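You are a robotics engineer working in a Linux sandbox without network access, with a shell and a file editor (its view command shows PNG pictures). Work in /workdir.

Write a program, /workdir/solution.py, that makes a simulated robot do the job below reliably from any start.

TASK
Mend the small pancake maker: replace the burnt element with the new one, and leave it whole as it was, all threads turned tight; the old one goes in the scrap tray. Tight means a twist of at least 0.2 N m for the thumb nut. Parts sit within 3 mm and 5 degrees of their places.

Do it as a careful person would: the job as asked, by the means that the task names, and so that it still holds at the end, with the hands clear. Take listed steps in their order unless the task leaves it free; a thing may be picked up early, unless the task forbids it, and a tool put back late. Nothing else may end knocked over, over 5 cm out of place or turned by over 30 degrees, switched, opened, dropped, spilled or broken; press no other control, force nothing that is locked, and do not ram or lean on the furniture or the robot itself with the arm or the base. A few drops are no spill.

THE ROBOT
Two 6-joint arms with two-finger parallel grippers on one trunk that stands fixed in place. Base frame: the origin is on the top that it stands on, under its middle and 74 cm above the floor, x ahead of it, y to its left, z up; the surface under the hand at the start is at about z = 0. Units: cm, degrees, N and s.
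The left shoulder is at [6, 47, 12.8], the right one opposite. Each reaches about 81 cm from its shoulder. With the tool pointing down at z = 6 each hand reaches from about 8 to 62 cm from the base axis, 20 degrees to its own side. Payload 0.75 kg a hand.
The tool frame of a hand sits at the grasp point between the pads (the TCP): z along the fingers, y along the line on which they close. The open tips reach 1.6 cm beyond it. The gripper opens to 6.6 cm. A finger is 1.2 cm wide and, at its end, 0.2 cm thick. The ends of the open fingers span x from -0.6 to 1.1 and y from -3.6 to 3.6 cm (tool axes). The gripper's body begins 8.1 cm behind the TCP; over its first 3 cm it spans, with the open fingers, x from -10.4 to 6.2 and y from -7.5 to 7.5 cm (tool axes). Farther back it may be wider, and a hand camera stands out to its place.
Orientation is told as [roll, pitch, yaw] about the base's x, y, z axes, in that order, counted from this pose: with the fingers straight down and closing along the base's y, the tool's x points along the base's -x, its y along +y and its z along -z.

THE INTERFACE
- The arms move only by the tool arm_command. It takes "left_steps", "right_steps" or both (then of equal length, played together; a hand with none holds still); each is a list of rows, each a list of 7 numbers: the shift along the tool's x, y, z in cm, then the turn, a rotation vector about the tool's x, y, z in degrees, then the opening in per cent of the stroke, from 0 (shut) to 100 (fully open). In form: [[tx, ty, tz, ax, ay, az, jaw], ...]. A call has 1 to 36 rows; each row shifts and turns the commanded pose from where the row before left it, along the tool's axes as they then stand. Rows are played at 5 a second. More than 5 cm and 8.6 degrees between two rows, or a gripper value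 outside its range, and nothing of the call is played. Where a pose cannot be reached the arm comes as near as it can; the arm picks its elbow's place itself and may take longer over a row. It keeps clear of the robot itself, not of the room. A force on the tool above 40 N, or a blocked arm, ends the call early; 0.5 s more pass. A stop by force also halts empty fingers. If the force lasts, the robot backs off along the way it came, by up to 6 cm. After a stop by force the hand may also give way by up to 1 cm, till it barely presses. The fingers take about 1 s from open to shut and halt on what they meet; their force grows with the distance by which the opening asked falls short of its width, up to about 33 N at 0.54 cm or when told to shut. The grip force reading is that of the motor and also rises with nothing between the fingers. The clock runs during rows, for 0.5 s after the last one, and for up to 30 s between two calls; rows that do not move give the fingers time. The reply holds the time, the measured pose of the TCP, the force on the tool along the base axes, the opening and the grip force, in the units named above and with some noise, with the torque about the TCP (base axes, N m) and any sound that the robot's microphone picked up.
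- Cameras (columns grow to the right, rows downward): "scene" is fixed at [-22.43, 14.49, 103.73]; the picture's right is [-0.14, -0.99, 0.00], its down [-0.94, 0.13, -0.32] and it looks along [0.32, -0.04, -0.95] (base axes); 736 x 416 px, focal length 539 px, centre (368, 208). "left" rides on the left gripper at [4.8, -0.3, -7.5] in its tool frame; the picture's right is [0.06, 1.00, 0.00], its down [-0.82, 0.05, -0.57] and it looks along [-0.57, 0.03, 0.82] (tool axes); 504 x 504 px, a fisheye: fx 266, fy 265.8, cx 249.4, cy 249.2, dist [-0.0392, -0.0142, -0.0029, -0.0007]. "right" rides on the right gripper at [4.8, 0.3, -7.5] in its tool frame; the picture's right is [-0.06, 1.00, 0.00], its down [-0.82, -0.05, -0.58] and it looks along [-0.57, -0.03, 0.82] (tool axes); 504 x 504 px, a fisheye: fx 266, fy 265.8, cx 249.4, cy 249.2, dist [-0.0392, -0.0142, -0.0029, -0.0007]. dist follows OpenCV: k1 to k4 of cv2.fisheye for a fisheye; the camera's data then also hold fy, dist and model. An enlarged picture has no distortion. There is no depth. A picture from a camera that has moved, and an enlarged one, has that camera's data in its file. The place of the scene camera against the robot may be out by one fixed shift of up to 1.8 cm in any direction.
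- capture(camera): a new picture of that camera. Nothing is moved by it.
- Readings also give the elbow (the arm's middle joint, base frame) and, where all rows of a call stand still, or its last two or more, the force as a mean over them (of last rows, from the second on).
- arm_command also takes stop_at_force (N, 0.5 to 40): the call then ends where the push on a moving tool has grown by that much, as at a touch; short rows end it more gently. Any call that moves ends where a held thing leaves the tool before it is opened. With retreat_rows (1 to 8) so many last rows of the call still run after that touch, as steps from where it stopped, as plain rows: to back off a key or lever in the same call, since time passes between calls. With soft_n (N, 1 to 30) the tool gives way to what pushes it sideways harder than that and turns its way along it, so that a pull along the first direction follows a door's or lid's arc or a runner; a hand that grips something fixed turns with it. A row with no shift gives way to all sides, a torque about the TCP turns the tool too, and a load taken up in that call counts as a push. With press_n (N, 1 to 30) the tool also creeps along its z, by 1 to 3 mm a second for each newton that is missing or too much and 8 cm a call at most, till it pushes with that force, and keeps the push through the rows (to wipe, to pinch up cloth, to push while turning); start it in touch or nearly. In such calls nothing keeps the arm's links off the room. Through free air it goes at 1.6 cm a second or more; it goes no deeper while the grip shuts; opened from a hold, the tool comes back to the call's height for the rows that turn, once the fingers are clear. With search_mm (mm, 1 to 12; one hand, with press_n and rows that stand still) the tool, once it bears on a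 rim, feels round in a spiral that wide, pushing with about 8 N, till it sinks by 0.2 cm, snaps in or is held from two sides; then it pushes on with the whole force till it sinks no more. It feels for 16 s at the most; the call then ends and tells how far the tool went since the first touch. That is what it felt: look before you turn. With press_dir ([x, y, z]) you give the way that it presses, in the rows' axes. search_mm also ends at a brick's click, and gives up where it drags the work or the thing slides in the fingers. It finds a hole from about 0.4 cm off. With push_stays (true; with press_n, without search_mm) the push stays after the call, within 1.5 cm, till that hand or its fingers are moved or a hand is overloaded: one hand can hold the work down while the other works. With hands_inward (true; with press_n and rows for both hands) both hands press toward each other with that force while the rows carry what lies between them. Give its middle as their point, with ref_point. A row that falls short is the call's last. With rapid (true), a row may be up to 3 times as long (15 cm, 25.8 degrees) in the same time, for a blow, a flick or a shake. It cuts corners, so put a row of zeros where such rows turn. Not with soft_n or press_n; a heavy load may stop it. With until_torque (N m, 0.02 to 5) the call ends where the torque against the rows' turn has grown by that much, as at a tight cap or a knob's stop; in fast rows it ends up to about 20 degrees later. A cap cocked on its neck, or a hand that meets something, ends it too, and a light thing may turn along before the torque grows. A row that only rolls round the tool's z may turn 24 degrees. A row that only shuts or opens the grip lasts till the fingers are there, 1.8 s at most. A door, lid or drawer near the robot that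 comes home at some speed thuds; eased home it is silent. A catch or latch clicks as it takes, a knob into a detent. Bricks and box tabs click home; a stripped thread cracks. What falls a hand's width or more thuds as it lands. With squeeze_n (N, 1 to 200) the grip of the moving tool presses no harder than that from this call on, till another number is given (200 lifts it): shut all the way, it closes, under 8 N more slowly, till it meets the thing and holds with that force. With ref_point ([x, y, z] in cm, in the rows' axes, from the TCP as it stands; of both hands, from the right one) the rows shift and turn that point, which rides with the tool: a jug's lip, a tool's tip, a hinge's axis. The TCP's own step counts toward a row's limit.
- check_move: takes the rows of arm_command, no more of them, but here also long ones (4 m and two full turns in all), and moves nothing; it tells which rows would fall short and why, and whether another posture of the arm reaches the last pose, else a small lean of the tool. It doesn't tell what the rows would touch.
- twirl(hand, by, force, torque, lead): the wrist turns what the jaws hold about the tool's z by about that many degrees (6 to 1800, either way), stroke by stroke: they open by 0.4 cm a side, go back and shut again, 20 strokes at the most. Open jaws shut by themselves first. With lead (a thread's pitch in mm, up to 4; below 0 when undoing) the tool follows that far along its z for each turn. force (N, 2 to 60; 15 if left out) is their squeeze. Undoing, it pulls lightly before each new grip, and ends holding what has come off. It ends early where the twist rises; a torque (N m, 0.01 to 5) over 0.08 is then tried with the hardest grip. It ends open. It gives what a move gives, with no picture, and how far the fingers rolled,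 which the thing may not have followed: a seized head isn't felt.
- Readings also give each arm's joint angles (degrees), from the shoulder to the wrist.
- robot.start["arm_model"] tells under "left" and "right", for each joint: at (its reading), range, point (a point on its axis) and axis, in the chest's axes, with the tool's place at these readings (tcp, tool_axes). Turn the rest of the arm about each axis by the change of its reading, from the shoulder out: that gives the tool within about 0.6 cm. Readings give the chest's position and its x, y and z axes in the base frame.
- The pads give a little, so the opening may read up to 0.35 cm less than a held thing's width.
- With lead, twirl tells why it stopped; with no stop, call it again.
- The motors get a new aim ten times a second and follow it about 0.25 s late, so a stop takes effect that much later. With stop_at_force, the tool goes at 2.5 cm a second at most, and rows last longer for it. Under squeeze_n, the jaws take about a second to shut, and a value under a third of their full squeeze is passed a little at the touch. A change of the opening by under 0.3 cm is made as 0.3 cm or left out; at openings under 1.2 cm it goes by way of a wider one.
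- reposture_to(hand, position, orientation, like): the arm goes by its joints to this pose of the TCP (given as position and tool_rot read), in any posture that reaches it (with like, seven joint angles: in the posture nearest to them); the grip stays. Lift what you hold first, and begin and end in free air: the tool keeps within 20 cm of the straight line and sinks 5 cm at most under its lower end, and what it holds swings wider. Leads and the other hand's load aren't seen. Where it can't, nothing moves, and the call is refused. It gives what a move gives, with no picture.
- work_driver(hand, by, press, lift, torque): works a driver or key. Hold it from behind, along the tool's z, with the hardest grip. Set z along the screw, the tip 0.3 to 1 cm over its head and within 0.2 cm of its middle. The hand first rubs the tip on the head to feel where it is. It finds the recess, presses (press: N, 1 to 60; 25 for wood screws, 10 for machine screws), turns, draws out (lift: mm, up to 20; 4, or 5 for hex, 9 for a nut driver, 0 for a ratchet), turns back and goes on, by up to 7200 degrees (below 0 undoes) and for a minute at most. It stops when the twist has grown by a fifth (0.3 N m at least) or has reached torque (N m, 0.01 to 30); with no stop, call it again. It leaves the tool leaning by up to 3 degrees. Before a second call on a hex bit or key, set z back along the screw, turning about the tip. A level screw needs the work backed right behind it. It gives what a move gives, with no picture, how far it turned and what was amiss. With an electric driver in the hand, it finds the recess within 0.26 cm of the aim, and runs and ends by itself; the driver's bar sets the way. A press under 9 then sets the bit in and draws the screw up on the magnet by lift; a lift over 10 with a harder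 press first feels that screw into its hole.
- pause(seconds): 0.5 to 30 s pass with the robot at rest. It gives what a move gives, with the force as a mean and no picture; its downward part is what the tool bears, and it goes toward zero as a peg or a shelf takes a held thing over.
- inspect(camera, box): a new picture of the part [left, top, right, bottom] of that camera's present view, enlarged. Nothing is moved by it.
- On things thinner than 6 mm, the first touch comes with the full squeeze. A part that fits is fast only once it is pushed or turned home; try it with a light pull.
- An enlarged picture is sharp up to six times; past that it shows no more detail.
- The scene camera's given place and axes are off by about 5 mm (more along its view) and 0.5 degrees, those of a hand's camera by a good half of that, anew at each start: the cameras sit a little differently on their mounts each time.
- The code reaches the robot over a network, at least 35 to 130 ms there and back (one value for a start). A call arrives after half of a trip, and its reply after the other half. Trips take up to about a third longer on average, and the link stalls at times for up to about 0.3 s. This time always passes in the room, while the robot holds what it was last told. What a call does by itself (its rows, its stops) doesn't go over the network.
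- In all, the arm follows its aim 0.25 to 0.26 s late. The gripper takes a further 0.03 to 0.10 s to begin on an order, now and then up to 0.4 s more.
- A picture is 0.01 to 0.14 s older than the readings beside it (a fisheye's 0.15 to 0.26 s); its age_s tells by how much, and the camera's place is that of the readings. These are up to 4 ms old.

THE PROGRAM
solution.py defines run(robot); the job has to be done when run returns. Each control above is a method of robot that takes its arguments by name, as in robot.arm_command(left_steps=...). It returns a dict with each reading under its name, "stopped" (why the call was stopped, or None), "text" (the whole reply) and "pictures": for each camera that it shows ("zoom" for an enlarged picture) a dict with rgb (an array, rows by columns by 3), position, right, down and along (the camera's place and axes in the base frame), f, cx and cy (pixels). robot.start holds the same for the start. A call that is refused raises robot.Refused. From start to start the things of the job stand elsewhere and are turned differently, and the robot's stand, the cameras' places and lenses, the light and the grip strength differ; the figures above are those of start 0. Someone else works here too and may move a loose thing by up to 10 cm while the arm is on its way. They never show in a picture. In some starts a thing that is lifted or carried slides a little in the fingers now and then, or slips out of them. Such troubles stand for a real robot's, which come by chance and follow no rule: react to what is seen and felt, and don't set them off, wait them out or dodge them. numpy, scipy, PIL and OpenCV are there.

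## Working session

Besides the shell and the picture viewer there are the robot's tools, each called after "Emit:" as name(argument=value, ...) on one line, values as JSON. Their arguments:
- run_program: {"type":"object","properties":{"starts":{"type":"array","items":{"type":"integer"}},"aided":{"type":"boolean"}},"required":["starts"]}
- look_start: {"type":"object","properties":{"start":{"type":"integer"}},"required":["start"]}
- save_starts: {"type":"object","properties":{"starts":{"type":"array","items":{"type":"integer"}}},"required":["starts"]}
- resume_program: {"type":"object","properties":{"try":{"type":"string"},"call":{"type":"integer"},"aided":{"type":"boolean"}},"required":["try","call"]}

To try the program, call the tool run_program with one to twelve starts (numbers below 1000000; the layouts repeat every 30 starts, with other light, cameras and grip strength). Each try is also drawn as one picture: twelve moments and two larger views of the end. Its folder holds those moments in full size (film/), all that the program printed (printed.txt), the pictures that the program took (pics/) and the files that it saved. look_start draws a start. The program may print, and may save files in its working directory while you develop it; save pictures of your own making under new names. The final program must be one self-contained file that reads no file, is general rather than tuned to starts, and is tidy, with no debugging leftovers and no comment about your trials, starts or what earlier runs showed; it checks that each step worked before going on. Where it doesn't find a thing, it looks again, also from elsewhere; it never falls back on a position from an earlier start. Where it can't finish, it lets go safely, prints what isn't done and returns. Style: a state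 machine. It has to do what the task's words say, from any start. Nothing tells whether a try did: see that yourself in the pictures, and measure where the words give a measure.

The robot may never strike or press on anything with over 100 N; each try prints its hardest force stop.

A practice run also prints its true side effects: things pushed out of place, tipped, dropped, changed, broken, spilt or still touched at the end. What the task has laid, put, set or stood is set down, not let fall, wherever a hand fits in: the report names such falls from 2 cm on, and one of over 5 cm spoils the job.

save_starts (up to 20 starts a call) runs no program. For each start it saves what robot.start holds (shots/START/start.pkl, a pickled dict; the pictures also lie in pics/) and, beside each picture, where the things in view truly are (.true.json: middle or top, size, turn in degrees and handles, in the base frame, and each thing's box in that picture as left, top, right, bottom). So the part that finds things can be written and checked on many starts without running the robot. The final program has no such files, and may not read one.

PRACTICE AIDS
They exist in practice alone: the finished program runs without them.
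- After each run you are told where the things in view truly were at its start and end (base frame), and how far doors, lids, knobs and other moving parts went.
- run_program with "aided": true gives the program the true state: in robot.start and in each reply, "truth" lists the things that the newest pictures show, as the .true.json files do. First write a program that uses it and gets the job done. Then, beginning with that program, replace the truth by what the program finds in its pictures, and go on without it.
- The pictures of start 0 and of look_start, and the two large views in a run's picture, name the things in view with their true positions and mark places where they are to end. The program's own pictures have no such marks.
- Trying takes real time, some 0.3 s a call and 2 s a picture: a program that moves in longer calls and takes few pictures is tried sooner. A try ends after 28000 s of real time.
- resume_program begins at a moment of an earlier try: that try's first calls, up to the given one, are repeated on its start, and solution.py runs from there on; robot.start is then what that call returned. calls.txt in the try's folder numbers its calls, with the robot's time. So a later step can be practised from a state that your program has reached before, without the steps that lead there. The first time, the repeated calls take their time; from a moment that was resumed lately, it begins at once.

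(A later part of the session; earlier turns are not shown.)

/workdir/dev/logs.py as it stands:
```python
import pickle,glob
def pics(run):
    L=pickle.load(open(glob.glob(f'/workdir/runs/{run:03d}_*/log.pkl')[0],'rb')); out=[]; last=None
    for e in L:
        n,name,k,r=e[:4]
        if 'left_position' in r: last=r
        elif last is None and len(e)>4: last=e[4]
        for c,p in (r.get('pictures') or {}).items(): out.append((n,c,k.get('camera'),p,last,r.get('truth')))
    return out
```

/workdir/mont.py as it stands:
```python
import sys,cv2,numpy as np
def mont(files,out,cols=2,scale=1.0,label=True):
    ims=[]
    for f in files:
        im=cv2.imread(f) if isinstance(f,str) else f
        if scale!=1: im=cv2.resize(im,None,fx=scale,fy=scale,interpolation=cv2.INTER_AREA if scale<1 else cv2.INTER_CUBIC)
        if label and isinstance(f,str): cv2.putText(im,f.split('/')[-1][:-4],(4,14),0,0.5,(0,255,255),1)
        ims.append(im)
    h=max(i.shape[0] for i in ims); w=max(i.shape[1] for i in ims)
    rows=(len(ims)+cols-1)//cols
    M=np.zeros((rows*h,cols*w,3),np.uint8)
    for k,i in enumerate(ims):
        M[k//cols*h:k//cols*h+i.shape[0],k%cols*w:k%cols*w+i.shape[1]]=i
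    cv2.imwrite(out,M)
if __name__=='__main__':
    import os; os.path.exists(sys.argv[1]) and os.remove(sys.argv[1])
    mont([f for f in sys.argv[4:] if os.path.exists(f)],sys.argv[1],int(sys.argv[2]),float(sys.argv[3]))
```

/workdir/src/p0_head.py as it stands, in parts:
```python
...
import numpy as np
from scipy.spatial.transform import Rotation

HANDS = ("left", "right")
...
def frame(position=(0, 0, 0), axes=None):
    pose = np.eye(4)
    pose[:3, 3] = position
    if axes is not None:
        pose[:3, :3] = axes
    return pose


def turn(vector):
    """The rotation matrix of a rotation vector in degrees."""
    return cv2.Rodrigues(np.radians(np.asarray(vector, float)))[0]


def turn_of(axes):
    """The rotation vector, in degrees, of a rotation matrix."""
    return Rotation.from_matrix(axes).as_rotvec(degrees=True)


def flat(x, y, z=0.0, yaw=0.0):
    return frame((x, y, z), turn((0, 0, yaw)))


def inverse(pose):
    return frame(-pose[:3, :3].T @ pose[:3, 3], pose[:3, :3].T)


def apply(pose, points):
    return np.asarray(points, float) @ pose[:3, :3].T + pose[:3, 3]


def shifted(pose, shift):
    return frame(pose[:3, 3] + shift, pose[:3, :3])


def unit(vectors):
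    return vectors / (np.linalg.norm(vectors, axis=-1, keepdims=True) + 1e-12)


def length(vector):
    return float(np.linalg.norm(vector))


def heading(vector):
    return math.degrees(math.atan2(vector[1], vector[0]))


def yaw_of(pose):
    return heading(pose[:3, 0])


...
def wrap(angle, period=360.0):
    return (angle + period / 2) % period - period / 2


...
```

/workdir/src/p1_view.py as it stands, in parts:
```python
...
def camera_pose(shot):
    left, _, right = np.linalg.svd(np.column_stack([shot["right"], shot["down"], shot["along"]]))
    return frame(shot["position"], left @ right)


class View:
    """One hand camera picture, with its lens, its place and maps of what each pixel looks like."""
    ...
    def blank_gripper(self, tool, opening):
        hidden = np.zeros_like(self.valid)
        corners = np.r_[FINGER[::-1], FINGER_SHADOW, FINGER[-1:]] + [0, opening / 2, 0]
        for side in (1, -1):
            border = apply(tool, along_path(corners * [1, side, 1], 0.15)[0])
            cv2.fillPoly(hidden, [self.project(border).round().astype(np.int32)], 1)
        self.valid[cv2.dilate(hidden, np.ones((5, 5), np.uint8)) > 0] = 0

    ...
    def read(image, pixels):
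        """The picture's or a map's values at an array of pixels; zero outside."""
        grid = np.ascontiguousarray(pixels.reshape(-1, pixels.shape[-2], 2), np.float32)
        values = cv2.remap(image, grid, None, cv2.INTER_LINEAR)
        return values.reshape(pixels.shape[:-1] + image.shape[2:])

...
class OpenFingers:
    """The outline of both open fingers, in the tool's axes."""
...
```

View /workdir/pics/m.png

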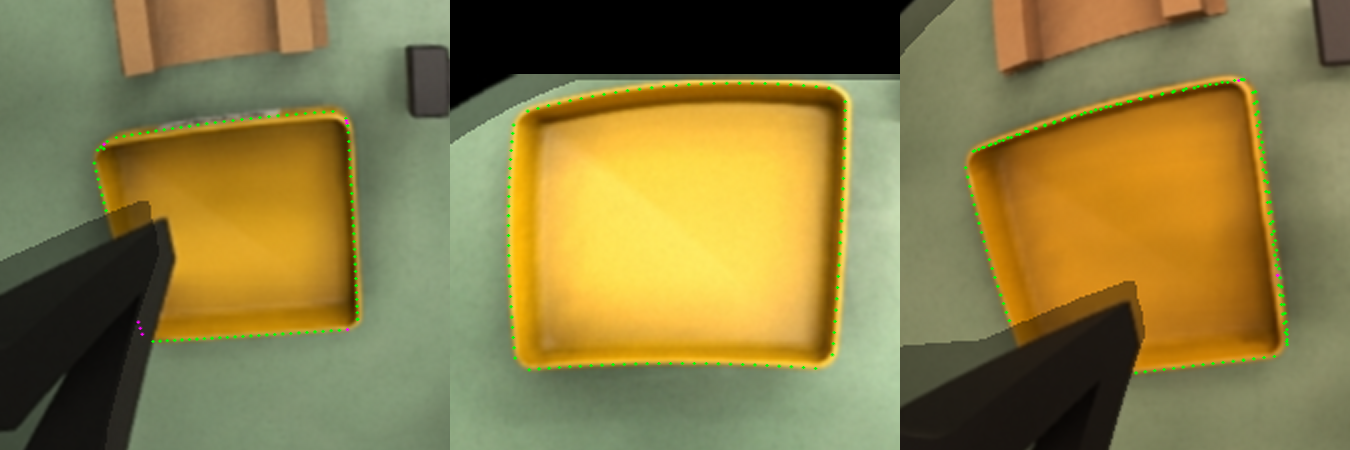

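```bash
cd /workdir; cat > src/p3_arm.py <<'E'


# ---------------------------------------------------------------- the arms

DOWN = np.diag([-1.0, 1.0, -1.0])
STROKE = 6.6
JOINTS = [0, 1, 3, 4, 5, 6]
JOINT_PLAY = np.array([0.15, 0.66, 0.45, 0.15, 0.18, 0.25])
ELBOW_LIMIT = 50.0


class Setback(Exception):
    """A step did not work out; it is taken up again from a fresh look."""


def pointing_down(x, y, z, yaw=0.0, pitch=0.0):
    return frame((x, y, z), turn((0, 0, yaw)) @ turn((0, pitch, 0)) @ DOWN)


def backed_off(tool, distance):
    return tool @ frame((0, 0, -distance))


class Arm:
    """One arm: its kinematics, its calibration and what it last read."""

    def __init__(self, hand, start):
        model = start["arm_model"][hand]
        chest = frame(start["chest position"], np.transpose(start["chest axes"]))
        self.hand = hand
        self.zero = np.array(model["at"], float)[JOINTS]
        self.limits = np.array(model["range"], float)[JOINTS]
        self.points = apply(chest, np.array(model["point"])[JOINTS])
        self.axes = unit(np.array(model["axis"])[JOINTS] @ chest[:3, :3].T)
        left, _, right = np.linalg.svd(np.transpose(model["tool_axes"]))
        self.home = chest @ frame(model["tcp"], left @ right)
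        self.shoulder = self.points[1]
        self.span = length(self.points[2] - self.shoulder) + length(self.points[4] - self.points[2])
        self.offsets, self.shift = np.zeros(6), np.zeros(3)
        self.play, self.jaw = np.zeros(6), 100.0
        self.update(start)
        self.camera = self.given_camera = inverse(self.read_pose) @ camera_pose(start["pictures"][hand])
        self.table_colour = View(start["pictures"][hand], np.eye(4)).table_colour

    def update(self, reply):
        axes = Rotation.from_euler("xyz", reply[self.hand + "_tool_rot"], degrees=True).as_matrix() @ DOWN
        self.read_pose = frame(reply[self.hand + "_position"], axes)
        self.joints = self.inverse_kinematics(self.read_pose, np.array(reply[self.hand + "_joint angles"])[JOINTS])
        self.opening = reply[self.hand + "_opening"]
        self.force = np.array(reply[self.hand + "_ft_force"])
        self.moment = np.array(reply[self.hand + "_moment"])

    def chain(self, joints):
        """The tool's pose at these joint angles, and a point on each joint's axis with its direction."""
        axes, shift, points, directions = np.eye(3), np.zeros(3), [], []
        for point, axis, angle in zip(self.points, self.axes, joints - self.zero):
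            points.append(axes @ point + shift)
            directions.append(axes @ axis)
            axes = axes @ turn(axis * angle)
            shift = points[-1] - axes @ point
        return frame(shift, axes) @ self.home, np.array(points), np.array(directions)

    def inverse_kinematics(self, goal, joints):
        joints = np.array(joints, float)
        for _ in range(30):
            pose, points, directions = self.chain(joints)
            miss = np.r_[goal[:3, 3] - pose[:3, 3], cv2.Rodrigues(goal[:3, :3] @ pose[:3, :3].T)[0].ravel()]
            if np.abs(miss).max() < 1e-4:
                break
            slopes = np.vstack([np.cross(directions, pose[:3, 3] - points).T, directions.T])
            step = np.degrees(np.linalg.lstsq(slopes, miss, rcond=None)[0])
            joints += step * min(1.0, 25 / np.abs(step).max())
        return joints

    def pose_at(self, joints):
        """Where the tool truly is when the joints read so."""
        return shifted(self.chain(joints + self.offsets)[0], self.shift)

    @property
    def pose(self):
        return self.pose_at(self.joints)

    def wrist(self, tool):
        return (tool @ inverse(self.home) @ np.r_[self.points[4], 1])[:3]

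    def stretch(self, tool):
        """By how much the arm is short of being straight at a pose."""
        return self.span - length(self.wrist(tool) - self.shoulder)

    def joints_for(self, tool):
        """The readings at which the tool truly has this pose, with the elbow up."""
        swivel = wrap(heading(self.wrist(tool) - self.shoulder) - heading(self.points[4] - self.shoulder))
        seed = self.zero + [swivel * self.axes[0, 2], 0, 0, 0, 0, 0]
        seed[5] += wrap(yaw_of(tool) - yaw_of(self.home) - swivel) * np.sign(self.axes[5, 2])
        joints = self.inverse_kinematics(shifted(tool, -self.shift), seed) - self.offsets
        return np.r_[joints[:5], wrap(joints[5])]

    def elbow_out(self, joints):
        """How far the elbow stands out sideways beyond the space over the robot's own base."""
        return abs(self.chain(joints)[1][2, 1]) - ELBOW_LIMIT

    def eased(self, tool):
        """A pose near to this one, in free air, at which the arm is neither folded back nor straight."""
        outward = unit((tool[:3, 3] - self.shoulder) * [1, 1, 0])
        while self.stretch(tool) < 1.5:
            tool = shifted(tool, -0.5 * outward)
        while self.elbow_out(self.joints_for(tool)) > 0:
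            tool = shifted(tool, 0.5 * outward)
        return tool

    def path(self, waypoints, pace):
        """Commanded poses along straight lines through the waypoints, making up for the joints' play."""
        poses, joints, play = [self.chain(self.joints + self.play)[0]], self.joints, self.play
        for waypoint in waypoints:
            goal = self.joints_for(waypoint)
            first, last = self.chain(joints)[0], self.chain(goal)[0]
            almost = frame(0.9 * last[:3, 3] + 0.1 * first[:3, 3], self.chain(0.9 * goal + 0.1 * joints)[0][:3, :3])
            arriving = 10 * (goal - self.inverse_kinematics(almost, goal))
            next_play = np.where(np.abs(arriving) > 0.04, np.sign(arriving) * JOINT_PLAY, play)
            start, end = joints + play, goal + next_play
            origin, target = poses[-1][:3, 3], self.chain(end)[0][:3, 3]
            sweep = [self.chain(start + (end - start) * share)[0][:3, :3] for share in np.linspace(0, 1, 7)]
            angle = 6 * max(length(turn_of(a.T @ b)) for a, b in zip(sweep, sweep[1:]))
            count = max(1, math.ceil(length(target - origin) / pace), math.ceil(angle / min(8.0, 3 * pace + 1.5)))
            for share in np.arange(1, count + 1) / count:
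                poses.append(frame(origin + (target - origin) * share, self.chain(start + (end - start) * share)[0][:3, :3]))
            joints, play = goal, next_play
        return poses, joints, play

    def holds(self, width):
        return self.jaw == 0 and width - 0.75 < self.opening < width + 0.45


class Shot:
    """A hand camera picture with the arm's state when it was taken."""

    def __init__(self, arm, picture):
        self.arm, self.picture, self.opening = arm, picture, arm.opening
        self.joints = arm.inverse_kinematics(camera_pose(picture) @ inverse(arm.given_camera), arm.joints)

    def view(self):
        tool = self.arm.pose_at(self.joints)
        view = View(self.picture, tool @ self.arm.camera, self.arm.table_colour)
        view.tool = tool
        view.blank_gripper(tool, self.opening)
        return view


class Rig:
    """The robot's two arms and their cameras."""

    def __init__(self, robot):
        self.robot = robot
        self.arms = {hand: Arm(hand, robot.start) for hand in HANDS}

    def call(self, control, **arguments):
        reply = getattr(self.robot, control)(**arguments)
        for arm in self.arms.values():
            arm.update(reply)
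        return reply

    def shoot(self, hand):
        return Shot(self.arms[hand], self.robot.capture(camera=hand)["pictures"][hand])

    def look(self, hand):
        return self.shoot(hand).view()

    def play(self, rows, **options):
        """Plays rows of any number for one hand or both; gives the last reply."""
        count = max(len(own) for own in rows.values())
        rows = {hand: own + [[0.0] * 6 + own[-1][6:]] * (count - len(own)) for hand, own in rows.items()}
        for first in range(0, count, 36):
            steps = {hand + "_steps": [[float(value) for value in row] for row in own[first:first + 36]]
                     for hand, own in rows.items()}
            reply = self.call("arm_command", **steps, **options)
            if reply["stopped"]:
                break
        for hand, own in rows.items():
            self.arms[hand].jaw = own[-1][6]
        return reply

    def go(self, goals, pace=4.0, rest=1, opening=None, **options):
        """Moves hands to poses, or through lists of poses; gives the reason if the move was stopped."""
        rows, plans = {}, {}
        for hand, goal in goals.items():
            arm = self.arms[hand]
            jaw = arm.jaw if opening is None else min(100.0, 100 * opening / STROKE)
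            poses, joints, play = arm.path(goal if isinstance(goal, list) else [goal], pace)
            steps = [inverse(a) @ b for a, b in zip(poses, poses[1:])]
            rows[hand] = [[*step[:3, 3], *turn_of(step[:3, :3]), jaw] for step in steps] + [[0.0] * 6 + [jaw]] * rest
            plans[hand] = (arm.joints, joints + play, play)
        stopped = self.play(rows, **options)["stopped"]
        for hand, (before, command, play) in plans.items():
            arm = self.arms[hand]
            lag = np.clip(command - arm.joints, -JOINT_PLAY, JOINT_PLAY)
            arm.play = np.zeros(6) if stopped else np.where(np.abs(arm.joints - before) > 0.25, play, lag)
        return stopped

    def move(self, goals, pace=4.0, **options):
        """A move through free air."""
        stopped = self.go(goals, pace, **options)
        if stopped:
            raise Setback("a move was stopped: " + stopped)

    def miss(self, hand, goal):
        """How far a hand is from a pose, in cm; a degree counts as a millimetre."""
        difference = inverse(goal) @ self.arms[hand].pose
        return max(length(difference[:3, 3]), 0.1 * length(turn_of(difference[:3, :3])))

    def settle(self, goals, within=0.08, tries=4, pace=1.5, **options):
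        """Moves hands to poses and corrects them until they are there."""
        for _ in range(tries):
            self.move(goals, pace, **options)
            goals = {hand: goal for hand, goal in goals.items() if self.miss(hand, goal) > within}
            if not goals:
                break

    def grip(self, hands, opening, **options):
        self.play({hand: [[0.0] * 6 + [min(100.0, 100 * opening / STROKE)]] * 2 for hand in hands}, **options)

    def calibrate_camera(self, shots):
        """Finds where a hand's camera truly sits, from how it sees the open fingers."""
        arm = shots[0].arm
        views = [View(shot.picture, arm.given_camera, arm.table_colour) for shot in shots]
        found = fit(views, OpenFingers(STROKE), np.eye(4), WIDE[1:])
        if found.share > 0.4:
            arm.camera = inverse(found.pose) @ arm.given_camera

    def calibrate_arms(self, sightings, guess):
        """Finds the joints' offsets from shots of one part that stands on the table; gives that part's pose."""
        floor = np.diag(np.array([0.04] * 3 + [0.15] * 3) ** 2)
        seen = [(shot, inverse(shot.arm.pose_at(shot.joints)) @ found.pose @ frame(MAKER.middle),
                 np.linalg.cholesky(np.linalg.inv(np.linalg.inv(found.information) + floor)).T)
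                for shot, found in sightings]
        spread = np.r_[np.tile([2.0] * 6 + [0.3] * 3, 2), 100, 100, 100]

        def misses(values):
            for arm, own in zip(self.arms.values(), values[:18].reshape(2, 9)):
                arm.offsets, arm.shift = own[:6].copy(), own[6:].copy()
            standing = flat(guess[0, 3] + values[18], guess[1, 3] + values[19], MAKER.middle[2], yaw_of(guess) + values[20])
            gaps = [(inverse(shot.arm.pose_at(shot.joints) @ relative) @ standing, weight) for shot, relative, weight in seen]
            return np.concatenate([weight @ np.r_[gap[:3, 3], turn_of(gap[:3, :3])] for gap, weight in gaps] + [values / spread])

        values = least_squares(misses, np.zeros(21), loss="soft_l1", f_scale=2.0).x
        misses(values)
        return flat(guess[0, 3] + values[18], guess[1, 3] + values[19], 0, yaw_of(guess) + values[20])
E
sed -i 's/^from scipy.spatial.transform import Rotation/from scipy.optimize import least_squares\nfrom scipy.spatial.transform import Rotation/' src/p0_head.py
cat > /tmp/f7.py <<'E'
exec(open('/workdir/dev/vis.py').read()); exec(open('/workdir/src/p3_arm.py').read())
import time
d=pickle.load(open('/workdir/shots/3/start.pkl','rb'))
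rng=np.random.default_rng(0)
for h in HANDS:
    a=Arm(h,d); print(a.span,a.joints,a.zero); bad=0; t=time.time(); n=0
    for i in range(300):
        T=pointing_down(rng.uniform(-10,45),SIDE[h]*rng.uniform(-10,35),rng.uniform(2,22),rng.uniform(-180,180),rng.uniform(-30,30))
        if a.stretch(T)<1.5 or length(T[:2,3]-a.shoulder[:2])<18: continue
        q=a.joints_for(T); n+=1
        if np.abs(a.pose_at(q)-T).max()>.01 or abs(q[3])>80 or q[2]<2: bad+=1; print(T[:3,3],q)
    print(bad,n,(time.time()-t)/n)
    poses,_,_=a.path([pointing_down(20,SIDE[h]*10,10,-100,20),pointing_down(20,SIDE[h]*10,10,110,0)],4)
    print(len(poses),max(length(turn_of(x[:3,:3].T@y[:3,:3])) for x,y in zip(poses,poses[1:])))
E
python3 /tmp/f7.py; grep -h "stopped\|short\|reach" runs/*/printed.txt | cut -c1-420 | sort | uniq | head -12; head -5 runs/013_start18/calls.txt | cut -c1-200
```

```text
60.59146580880633 [ 63.24  34.6   40.1   -0.06 106.39  62.87] [ 63.23  34.65  39.97  -0.02 106.47  62.92]
0 239 0.001586794354426811
42 7.912466702084699
60.5862998404789 [38.08 -3.28 85.93  0.   98.16 37.93] [38.1  -3.26 85.87 -0.02 98.25 37.96]
0 248 0.0014395223509880803
42 7.880207722053635
#105 arm_c t=185.1 r p[16.98, -8.52, 16.13] r[-0.3, 0.6, -111.7] F[0.8, 4.6, 0.1] M[0.09, 0.01, -0.03] op6.57 g0.0  ['right hand out of reach, approached as far as the arm can: row 7 (row 7: joint 6 at its end (1 is at the shoulder); short by 0.7 cm and 4.0 degrees)']
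#14 arm_c t=105.5 r p[16.05, -4.0, 1.9] r[-0.3, 0.1, -0.2] F[0.3, -0.8, -0.6] M[0.09, 0.03, -0.03] op2.33 g32.3 stopped in row 8 (right hand): the force on the tool changed by as much as was asked; the commanded pose now lies on the row's line, as far along as the tool got ["stopped in row 8 (right hand): the force on the tool changed by as much as was asked; the commanded pose now lies on the row's line, as far alon
#3 arm_c t=7.5 l p[27.17, 21.64, 11.2] r[-0.4, 0.2, 124.5] F[0.2, 0.2, 2.2] M[-0.02, -0.03, 0.0] op4.31 g0.2  ['left hand out of reach, approached as far as the arm can: row 17 (row 17: joint 6 at its end (1 is at the shoulder); short by 0.1 cm and 7.0 degrees)']
#31 arm_c t=199.7 l p[30.18, 41.84, 3.04] r[-0.2, -0.2, 0.3] F[-0.5, 0.7, 3.7] M[0.07, -0.14, 0.01] op4.12 g32.9 stopped in row 9 (left hand): the force on the tool changed by as much as was asked; the commanded pose now lies on the row's line, as far along as the tool got ["stopped in row 9 (left hand): the force on the tool changed by as much as was asked; the commanded pose now lies on the row's line, as far along
#4 arm_c t=8.3 l p[27.19, 21.66, 11.19] r[-0.4, 0.2, 124.6] F[-0.2, 0.0, 0.5] M[0.05, -0.01, -0.05] op4.31 g0.1  ['left hand out of reach, approached as far as the arm can: row 1 (row 1: joint 6 at its end (1 is at the shoulder); short by 0.2 cm and 7.0 degrees)']
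#45 arm_c t=80.6 l p[26.23, 21.71, 11.25] r[0.6, 0.9, 93.7] F[-1.3, 1.8, -1.0] M[0.1, 0.01, -0.07] op1.58 g0.1 stopped in row 5 (right hand): the force on the tool passed its limit at 40 N (the readings are from after the stop); the commanded pose is now the measured one ['stops so far: 1, the hardest at 40 N', 'stopped in row 5 (right hand): the force on the tool passed its limit at 40 N (the readings are from after
#45 arm_c t=80.6 r p[23.09, 0.69, 7.15] r[2.2, 2.6, 96.8] F[-2.9, -6.2, -2.6] M[0.16, -0.13, -0.02] op2.36 g14.5 stopped in row 5 (right hand): the force on the tool passed its limit at 40 N (the readings are from after the stop); the commanded pose is now the measured one ['stops so far: 1, the hardest at 40 N', 'stopped in row 5 (right hand): the force on the tool passed its limit at 40 N (the readings are from aft
#47 arm_c t=86.3 l p[30.08, 30.92, 1.55] r[0.0, 0.2, -0.1] F[1.6, -1.2, 1.2] M[-0.06, -0.09, 0.01] op0.0 g0.1 stopped in row 10 (left hand): the force on the tool changed by as much as was asked; the commanded pose now lies on the row's line, as far along as the tool got ['stops so far: 1, the hardest at 40 N', "stopped in row 10 (left hand): the force on the tool changed by as much as was asked; the commanded pose n
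#47 arm_c t=90.2 l p[29.93, 29.92, 1.55] r[0.1, -0.3, 100.0] F[0.9, -0.1, 1.2] M[-0.1, -0.12, 0.02] op0.0 g16.1 stopped in row 10 (left hand): the force on the tool changed by as much as was asked; the commanded pose now lies on the row's line, as far along as the tool got ["stopped in row 10 (left hand): the force on the tool changed by as much as was asked; the commanded pose now lies on the row's line, as far alon
#5 arm_c t=9.1 l p[27.2, 21.68, 11.16] r[-0.1, 0.2, 125.2] F[0.1, 0.6, 1.7] M[0.06, -0.01, 0.0] op4.31 g0.0  ['left hand out of reach, approached as far as the arm can: row 1 (row 1: joint 6 at its end (1 is at the shoulder); short by 0.7 cm and 7.0 degrees)']
#51 arm_c t=92.2 r p[19.24, -1.51, 6.64] r[2.5, -1.7, 31.4] F[-0.2, 0.1, 0.7] M[0.08, -0.06, 0.0] op1.05 g0.7 stopped in row 10 (right hand): the held thing left the tool; the commanded pose is now the measured one ['stops so far: 1, the hardest at 40 N', 'stopped in row 10 (right hand): the held thing left the tool; the commanded pose is now the measured one']
#52 arm_c t=92.9 r p[19.04, -1.65, 6.62] r[2.2, -1.2, 30.9] F[-4.2, -8.3, 1.2] M[0.15, -0.04, -0.1] op0.06 g2.9 stopped in row 1 (right hand): the force on the tool changed by as much as was asked; the commanded pose now lies on the row's line, as far along as the tool got ['stops so far: 1, the hardest at 40 N', "stopped in row 1 (right hand): the force on the tool changed by as much as was asked; the commanded pose
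1 1.5 s arm_command
2 5.0 s arm_command
3 5.7 s arm_command
4 6.5 s arm_command
5 7.3 s arm_command
```

```bash
cd /workdir; ls; ls src dev runs; wc -l src/*; cat src/p0_head.py src/p1_view.py
```

```text
dev
mont.py
pics
runs
shots
solution.py
src
start0
survey.py
dev:
__pycache__
a1.py
bundle.py
ex.py
kin.py
lay.py
lib0.py
lib1.py
logs.py
top.py
vis.py

runs:
002_start1
004_start6
005_start6
006_start18
007_start18
008_start18
009_start18
010_start18
011_start18
012_start18
013_start18

src:
p0_head.py
p1_view.py
p2_parts.py
p3_arm.py
   83 src/p0_head.py
  349 src/p1_view.py
   51 src/p2_parts.py
  246 src/p3_arm.py
  729 total
"""Mend the small pancake maker: swap the burnt element for the new one.

Lengths are in cm, angles in degrees, poses are 4 x 4 matrices in the base frame.
"""
import math

import cv2
import numpy as np
from scipy.optimize import least_squares
from scipy.spatial.transform import Rotation

HANDS = ("left", "right")
UP = np.array([0.0, 0.0, 1.0])


# ---------------------------------------------------------------- geometry

def frame(position=(0, 0, 0), axes=None):
    pose = np.eye(4)
    pose[:3, 3] = position
    if axes is not None:
        pose[:3, :3] = axes
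    return pose


def turn(vector):
    """The rotation matrix of a rotation vector in degrees."""
    return cv2.Rodrigues(np.radians(np.asarray(vector, float)))[0]


def turn_of(axes):
    """The rotation vector, in degrees, of a rotation matrix."""
    return Rotation.from_matrix(axes).as_rotvec(degrees=True)


def flat(x, y, z=0.0, yaw=0.0):
    return frame((x, y, z), turn((0, 0, yaw)))


def inverse(pose):
    return frame(-pose[:3, :3].T @ pose[:3, 3], pose[:3, :3].T)


def apply(pose, points):
    return np.asarray(points, float) @ pose[:3, :3].T + pose[:3, 3]


def shifted(pose, shift):
    return frame(pose[:3, 3] + shift, pose[:3, :3])


def unit(vectors):
    return vectors / (np.linalg.norm(vectors, axis=-1, keepdims=True) + 1e-12)


def length(vector):
    return float(np.linalg.norm(vector))


def heading(vector):
    return math.degrees(math.atan2(vector[1], vector[0]))


def yaw_of(pose):
    return heading(pose[:3, 0])


def tilt_of(pose):
    return math.degrees(math.acos(np.clip(pose[2, 2], -1, 1)))


def wrap(angle, period=360.0):
    return (angle + period / 2) % period - period / 2


def swing(start, end):
    """The smallest rotation that takes one direction to another."""
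    axis = np.cross(start, end)
    return turn(unit(axis) * math.degrees(math.atan2(length(axis), np.dot(start, end))))


def ramp(values, low, high):
    return np.clip((values - low) / (high - low), 0, 1)


# ---------------------------------------------------------------- pictures

# One finger's outline as its camera sees it, in the tool's axes with the jaws shut: back edge, tip, inner edge.
FINGER = np.array([[1.54, 1.33, -1.5], [0.92, -0.06, 1.6], [-0.09, -0.06, 1.6], [-1.36, 0.23, -2.5]])
FINGER_SHADOW = np.array([[2.0, 12, -1.5], [-9, 12, -6], [-9, -4, -6], [-3.2, -4, -6.5], [-2.6, 0.4, -6]])

GRID_STEP = 0.5
GRID = np.stack(np.meshgrid(np.arange(-25, 65, GRID_STEP), np.arange(-60, 60, GRID_STEP), indexing="ij"), axis=-1)


def camera_pose(shot):
    left, _, right = np.linalg.svd(np.column_stack([shot["right"], shot["down"], shot["along"]]))
    return frame(shot["position"], left @ right)


class View:
    """One hand camera picture, with its lens, its place and maps of what each pixel looks like."""

    def __init__(self, shot, pose, table_colour=None):
        self.pose = pose
        self.focal = np.array([shot["f"], shot.get("fy", shot["f"])])
        self.centre = np.array([shot["cx"], shot["cy"]])
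        self.lens = shot["dist"] if shot.get("model") == "fisheye" else None
        self.rgb = cv2.GaussianBlur(shot["rgb"].astype(np.float32), (0, 0), 0.7) + 6
        self.valid = np.ones(self.rgb.shape[:2], np.uint8)
        if self.lens is not None:
            rows, cols = np.indices(self.valid.shape)
            self.valid[np.hypot(cols - self.centre[0], rows - self.centre[1]) > 0.98 * shot["f"]] = 0
        self.valid[:3] = self.valid[-3:] = self.valid[:, :3] = self.valid[:, -3:] = 0
        self.table_colour = self.commonest_green() if table_colour is None else table_colour
        self.maps = self.classify()

    def commonest_green(self):
        """The table's colour, which serves as the white balance."""
        rgb = self.rgb[self.valid > 0][::5]
        rgb = rgb[(rgb[:, 1] > 70) & (rgb.max(axis=1) < 245)]
        chroma = np.log(rgb[:, [0, 2]] / rgb[:, [1]])
        green = (chroma.sum(axis=1) < -0.2) & (chroma[:, 0] < 0.12) & (chroma[:, 1] > -0.5)
        near = np.abs(chroma - np.median(chroma[green], axis=0)).max(axis=1) < 0.06
        return np.median(rgb[near], axis=0)

    def classify(self):
        ratio = self.rgb / self.table_colour.astype(np.float32)
        warm, blue = np.log(ratio[..., 0] / ratio[..., 1]), np.log(ratio[..., 2] / ratio[..., 1])
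        light = ratio.mean(axis=2)
        table = ramp(np.abs(warm), 0.14, 0.05) * ramp(light, 0.3, 0.45)
        sure = (table > 0.9) & (self.valid > 0)
        if sure.sum() > 3000:
            light /= np.median(light[sure])
        grey = ramp(warm, 0.04, 0.15) * ramp(warm, 0.38, 0.27) * ramp(blue, -0.12, -0.02)
        red = ramp(warm, 0.28, 0.6) * ramp(blue, -0.2, -0.08)
        dark = np.maximum(grey * ramp(light, 1.1, 0.7), ramp(light, 0.45, 0.3) * (1 - red))
        return {"table": table, "grey": grey, "red": red, "dark": dark * (1 - 0.4 * ramp(light, 0.35, 0.7)),
                "brown": ramp(warm, 0.19, 0.27) * ramp(warm, 0.5, 0.4) * ramp(blue, -0.22, -0.14) * ramp(light, 1.1, 0.8),
                "yellow": ramp(blue, -0.45, -0.7) * ramp(warm, 0.15, 0.3),
                "pale": np.maximum(grey * ramp(light, 0.5, 0.95), ramp(light, 1.35, 1.6) * ramp(blue, -0.2, -0.1))}

    def blank_gripper(self, tool, opening):
        hidden = np.zeros_like(self.valid)
        corners = np.r_[FINGER[::-1], FINGER_SHADOW, FINGER[-1:]] + [0, opening / 2, 0]
        for side in (1, -1):
            border = apply(tool, along_path(corners * [1, side, 1], 0.15)[0])
            cv2.fillPoly(hidden, [self.project(border).round().astype(np.int32)], 1)
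        self.valid[cv2.dilate(hidden, np.ones((5, 5), np.uint8)) > 0] = 0

    def project(self, points):
        points = apply(inverse(self.pose), points)
        if self.lens is None:
            return points[..., :2] / np.maximum(points[..., 2:], 1e-3) * self.focal + self.centre
        radius = np.hypot(points[..., 0], points[..., 1]) + 1e-9
        angle = np.minimum(np.arctan2(radius, points[..., 2]), 1.5)
        bent = angle * (1 + sum(k * angle ** (2 * i + 2) for i, k in enumerate(self.lens)))
        return points[..., :2] * (bent / radius)[..., None] * self.focal + self.centre

    @staticmethod
    def read(image, pixels):
        """The picture's or a map's values at an array of pixels; zero outside."""
        grid = np.ascontiguousarray(pixels.reshape(-1, pixels.shape[-2], 2), np.float32)
        values = cv2.remap(image, grid, None, cv2.INTER_LINEAR)
        return values.reshape(pixels.shape[:-1] + image.shape[2:])

    def from_above(self, look, height):
        """A map laid on the table's grid at some height, and which cells are in good view."""
        points = np.dstack([GRID, np.full(GRID.shape[:2], height)])
        pixels = self.project(points)
        steep = unit(self.pose[:3, 3] - points)[..., 2] > 0.4
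        return self.read(self.maps[look], pixels), (self.read(self.valid, pixels) > 0) & steep


# ---------------------------------------------------------------- solids, of which the models are made

def along_path(corners, step):
    """Evenly spread points on a path of straight pieces, and the path's direction at each."""
    corners = np.asarray(corners, float)
    ends = np.r_[0, np.cumsum(np.linalg.norm(np.diff(corners, axis=0), axis=1))]
    count = max(1, round(ends[-1] / step))
    places = (np.arange(count) + 0.5) * ends[-1] / count
    points = np.column_stack([np.interp(places, ends, corners[:, i]) for i in range(3)])
    return points, unit(np.diff(corners, axis=0))[np.searchsorted(ends, places) - 1]


def arc(x, y, z, radius, start=0.0, end=360.0):
    angles = np.radians(np.linspace(start, end, 73))
    return np.column_stack([x + radius * np.cos(angles), y + radius * np.sin(angles), np.full(73, z)])


def slab(eye, rays, low, high):
    """Where rays enter and leave the space between two values, axis by axis."""
    rays = np.where(np.abs(rays) < 1e-9, 1e-9, rays)
    first, second = (low - eye) / rays, (high - eye) / rays
    return np.minimum(first, second), np.maximum(first, second)


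class Box:
    def __init__(self, look, x, y, size, heights, fillet=0.0, step=0.35):
        self.look, self.fillet = look, fillet
        self.low = np.array([x - size[0] / 2, y - size[1] / 2, heights[0]]) + fillet
        self.high = np.array([x + size[0] / 2, y + size[1] / 2, heights[1]]) - fillet
        ends = np.array([self.low, self.high])
        corners = [(i, j, k) for i in (0, 1) for j in (0, 1) for k in (0, 1)]
        self.lines = [along_path([ends[a, (0, 1, 2)], ends[b, (0, 1, 2)]], step) for a in corners for b in corners
                      if a < b and np.abs(np.subtract(a, b)).sum() == 1]

    def edges(self, eye):
        return self.lines

    def hit(self, eye, rays, core):
        inset = 0.01 if core else -self.fillet
        enter, leave = slab(eye, rays, self.low + inset, self.high - inset)
        enter, leave = enter.max(axis=1), leave.min(axis=1)
        return np.where((enter < leave) & (enter > 0), enter, np.inf)


class Drum:
    """An upright cylinder, hollow if it has a bore."""

    def __init__(self, look, x, y, radius, heights, bore=0.0, step=0.5):
        self.look, self.fillet, self.step = look, 0.0, step
        self.middle, self.radius, self.heights, self.bore = np.array([x, y]), radius, heights, bore
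        self.lines = [along_path(arc(x, y, z, r), min(step, r / 2)) for z in heights for r in (radius, bore) if r]

    def edges(self, eye):
        toward = eye[:2] - self.middle
        spread = math.acos(min(1.0, self.radius / (length(toward) + 1e-9)))
        angles = math.atan2(toward[1], toward[0]) + np.array([-spread, spread])
        feet = self.middle + self.radius * np.column_stack([np.cos(angles), np.sin(angles)])
        return self.lines + [along_path([[*foot, z] for z in self.heights], self.step) for foot in feet]

    def within(self, eye, rays, radius):
        offset = eye[:2] - self.middle
        square = (rays[:, :2] ** 2).sum(axis=1) + 1e-12
        middle = -(rays[:, :2] @ offset) / square
        reach = middle ** 2 - (offset @ offset - radius ** 2) / square
        half = np.sign(reach) * np.sqrt(np.abs(reach))
        return middle - half, middle + half

    def hit(self, eye, rays, core):
        top, bottom = slab(eye[2], rays[:, 2], self.heights[0] + 0.01, self.heights[1] - 0.01)
        enter, leave = self.within(eye, rays, self.radius - 0.015)
        enter, leave = np.maximum(enter, top), np.minimum(leave, bottom)
        if self.bore:
            near, far = self.within(eye, rays, self.bore + 0.015)
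            enter = np.where((near < enter) & (enter < far), far, enter)
        return np.where((enter < leave) & (enter > 0), enter, np.inf)


class Tube:
    def __init__(self, look, path, radius, step=0.4):
        self.look, self.fillet = look, radius
        self.lines = [along_path(path, step)]

    def edges(self, eye):
        return self.lines

    def hit(self, eye, rays, core):
        offsets = self.lines[0][0] - eye
        depth = rays @ offsets.T
        inside = (offsets ** 2).sum(axis=1) - depth ** 2 < (1.2 * self.fillet) ** 2
        return np.where(inside, depth + 2 * self.fillet * core, np.inf).min(axis=1)


def first_hit(bodies, eye, rays, core=False):
    """How far each ray gets, and the look of what it meets; bodies are pairs of solids and a pose."""
    depths, looks = [np.full(len(rays), 1e6)], [""]
    for solids, pose in bodies:
        local_eye, local_rays = apply(inverse(pose), eye), rays @ pose[:3, :3]
        depths += [solid.hit(local_eye, local_rays, core) for solid in solids]
        looks += [solid.look for solid in solids]
    return np.min(depths, axis=0), np.array(looks)[np.argmin(depths, axis=0)]


class Part:
    """A rigid thing made of solids; those without a look only hide what is behind them.

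    blob (look, radius, point) is the patch by which it is spotted, rests are the ways it may lie.
    """

    def __init__(self, name, solids, middle, blob=None, rests=(np.eye(4),), slack=(2, 2, 0.4, 1, 1, 6), least=40):
        self.name, self.solids, self.middle = name, solids, np.array(middle, float)
        self.blob, self.rests, self.slack, self.least = blob, rests, slack, least

    def outline(self, eye, others=()):
        """The edges seen from a point: places, outward directions and looks, all in the part's own axes."""
        pieces = [(*line, solid) for solid in self.solids if solid.look for line in solid.edges(eye)]
        points, tangents = (np.vstack([piece[i] for piece in pieces] * 2) for i in (0, 1))
        looks = np.array([piece[2].look for piece in pieces for _ in piece[0]] * 2)
        fillets = np.array([piece[2].fillet for piece in pieces for _ in piece[0]] * 2)[:, None]
        tangents[len(points) // 2:] *= -1
        outward = unit(np.cross(tangents, points - eye))
        distance = np.linalg.norm(points - eye, axis=1)
        bodies = [(self.solids, np.eye(4)), *others]
        margin = 0.008 * distance[:, None]
        seen = first_hit(bodies, eye, unit(points - eye), core=True)[0] > distance - 0.05
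        seen &= first_hit(bodies, eye, unit(points - 0.5 * margin * outward - eye))[1] == looks
        depth, beyond = first_hit(bodies, eye, unit(points + (1.42 * fillets + margin) * outward - eye))
        seen &= (beyond != looks) & (depth > distance - 1.0)
        return (points + fillets * outward)[seen], outward[seen], looks[seen]


class OpenFingers:
    """The outline of both open fingers, in the tool's axes."""
    middle, slack, least = np.array([4.8, 0, -7.5]), (0.3,) * 6, 30

    def __init__(self, opening):
        self.paths = [along_path((FINGER + [0, opening / 2, 0]) * [1, side, 1], 0.2) for side in (1, -1)]

    def outline(self, eye, others=()):
        points = np.vstack([path for path, _ in self.paths])
        tangents = np.vstack([self.paths[0][1], -self.paths[1][1]])
        return points, unit(np.cross(points - eye, tangents)), np.array(["dark"] * len(points))


# ---------------------------------------------------------------- finding parts in pictures

WIDE, NEAR, CLOSE = (24, 16, 11, 7, 4, 2.5), (12, 8, 5, 3, 2.5), (6, 4, 2.5)


def find_edges(view, pixels, normals, looks, reach):
    """For each point the offset along its normal at which its look ends, and how clearly it does."""
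    offsets = np.arange(-reach - 2, reach + 2.1, 0.5)
    lines = pixels[:, None] + offsets[:, None] * normals[:, None]
    share = np.zeros(lines.shape[:2], np.float32)
    for look in set(looks):
        share[looks == look] = view.read(view.maps[look], lines[looks == look])
    colours = view.read(view.rgb, lines)
    usable = view.read(view.valid, lines) > 0
    slope = np.linalg.norm(colours[:, 5:-3] - colours[:, 3:-5], axis=2)
    drop = np.maximum(share[:, :-8] - share[:, 8:], 0) * usable[:, :-8] * usable[:, 8:]
    score = drop * np.sqrt(slope) * (1 - 0.5 * (offsets[4:-4] / reach) ** 2)
    best = np.clip(score.argmax(axis=1), 2, score.shape[1] - 3)
    rows = np.arange(len(best))[:, None]
    window = best[:, None] + np.arange(-2, 3)
    weights = slope[rows, window] ** 3 + 1e-6
    found = (offsets[4:-4][window] * weights).sum(axis=1) / weights.sum(axis=1)
    return found, drop[rows[:, 0], best], usable[:, len(offsets) // 2]


class Fit:
    """A fitted pose, with the share and the number of outline points matched and the pose's uncertainty."""

    def __init__(self, part, pose, share=0.0, count=0, information=None):
        self.pose, self.share, self.count, self.information = pose, share, count, information
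        self.good = share > 0.55 and count >= part.least
        self.merit = share * share * count


def fit(views, part, guess, reaches=NEAR, slack=None, others=()):
    """Moves a part from a guessed pose until its outline lies on the edges in the pictures.

    slack holds how far the guess may be off: three shifts and three turns in the part's own axes.
    """
    slack, change = np.asarray(part.slack if slack is None else slack, float), np.zeros(6)
    pivot = frame(part.middle)

    def posed(values):
        return guess @ pivot @ frame(values[:3], turn(values[3:])) @ inverse(pivot)

    def misses(values):
        at = posed(values)
        return np.concatenate([((v.project(apply(at, p)) - q) * n).sum(axis=1) for v, p, q, n, _ in matches])

    for reach in reaches:
        matches, in_view, pose = [], 0, posed(change)
        around = [(other.solids, inverse(pose) @ place) for other, place in others]
        for view in views:
            points, outward, looks = part.outline(apply(inverse(pose), view.pose[:3, 3]), around)
            if len(points):
                pixels = view.project(apply(pose, points))
                normals = unit(view.project(apply(pose, points + 0.02 * outward)) - pixels)
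                found, clarity, usable = find_edges(view, pixels, normals, looks, reach)
                clear = clarity > 0.2
                in_view += usable.sum()
                matches.append((view, points[clear], (pixels + found[:, None] * normals)[clear], normals[clear],
                                ramp(clarity[clear], 0, 0.6)))
        if sum(len(match[1]) for match in matches) < 8:
            return Fit(part, pose)
        clarity = np.concatenate([match[4] for match in matches])
        miss = misses(change)
        slopes = np.column_stack([(misses(change + 0.01 * axis) - miss) / 0.01 for axis in np.eye(6)])
        step = np.zeros(6)
        for scale in np.geomspace(reach, max(0.8, reach / 5), 6):
            weights = clarity / (1 + ((miss + slopes @ step) / scale) ** 2) ** 2 / max(1.5, reach / 2) ** 2
            information = slopes.T @ (weights[:, None] * slopes) + np.diag(slack ** -2)
            step = -np.linalg.solve(information, slopes.T @ (weights * miss) + change / slack ** 2)
        change = change + step
    count = int((np.abs(miss + slopes @ step) < 1.5).sum())
    return Fit(part, posed(change), count / in_view, count, information)


def blobs(view, look, radius, height, region, most=4):
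    """The middles of the patches of a look and a size that stand out from their surroundings."""
    values, seen = view.from_above(look, height)
    span = int(1.6 * radius / GRID_STEP) + 4
    distance = np.hypot(*np.mgrid[-span:span + 1, -span:span + 1]) * GRID_STEP
    means = []
    for mask in (distance <= radius, (distance > 1.2 * radius + 0.8) & (distance <= 1.5 * radius + 1.8)):
        kernel = (mask / mask.sum()).astype(np.float32)
        cover = cv2.filter2D(seen.astype(np.float32), -1, kernel)
        means.append(cv2.filter2D(values * seen, -1, kernel) / np.maximum(cover, 0.6))
    contrast, middles = (means[0] - means[1]) * region, []
    while len(middles) < most and contrast.max() > 0.2:
        middles.append(GRID[np.unravel_index(contrast.argmax(), contrast.shape)])
        contrast[np.linalg.norm(GRID - middles[-1], axis=2) < radius + 2] = 0
    return middles


def search(view, part, region=True):
    """Looks for a part anywhere in a region of the table; gives the best fit, or None."""
    look, radius, height = part.blob
    points, outward, looks = part.outline(part.middle + 40 * UP)
    probes = np.stack([points - 0.3 * outward, points + 0.8 * outward])[:, ::2]
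    maps = {name: cv2.GaussianBlur(view.maps[name] * view.valid, (0, 0), 2.0) for name in set(looks)}
    nudges = [(0, 0), (0.5, 0), (-0.5, 0), (0, 0.5), (0, -0.5)]
    fits = []
    for middle in blobs(view, look, radius, height, region):
        poses = np.array([flat(*(middle + nudge), 0, yaw) @ rest
                          for rest in part.rests for yaw in range(0, 360, 12) for nudge in nudges])
        pixels = view.project(np.einsum("nij,spj->nspi", poses[:, :3, :3], probes) + poses[:, None, None, :3, 3])
        score = np.zeros(len(poses))
        for name, image in maps.items():
            values = view.read(image, pixels[:, :, looks[::2] == name])
            score += (values[:, 0] - values[:, 1]).sum(axis=1)
        for _ in range(3):
            best = poses[score.argmax()]
            fits.append(fit([view], part, best, WIDE[1:]))
            score[np.einsum("nij,ij->n", poses[:, :3, :3], best[:3, :3]) > 2.8] = -np.inf
    return max((found for found in fits if found.good), key=lambda found: found.merit, default=None)
```

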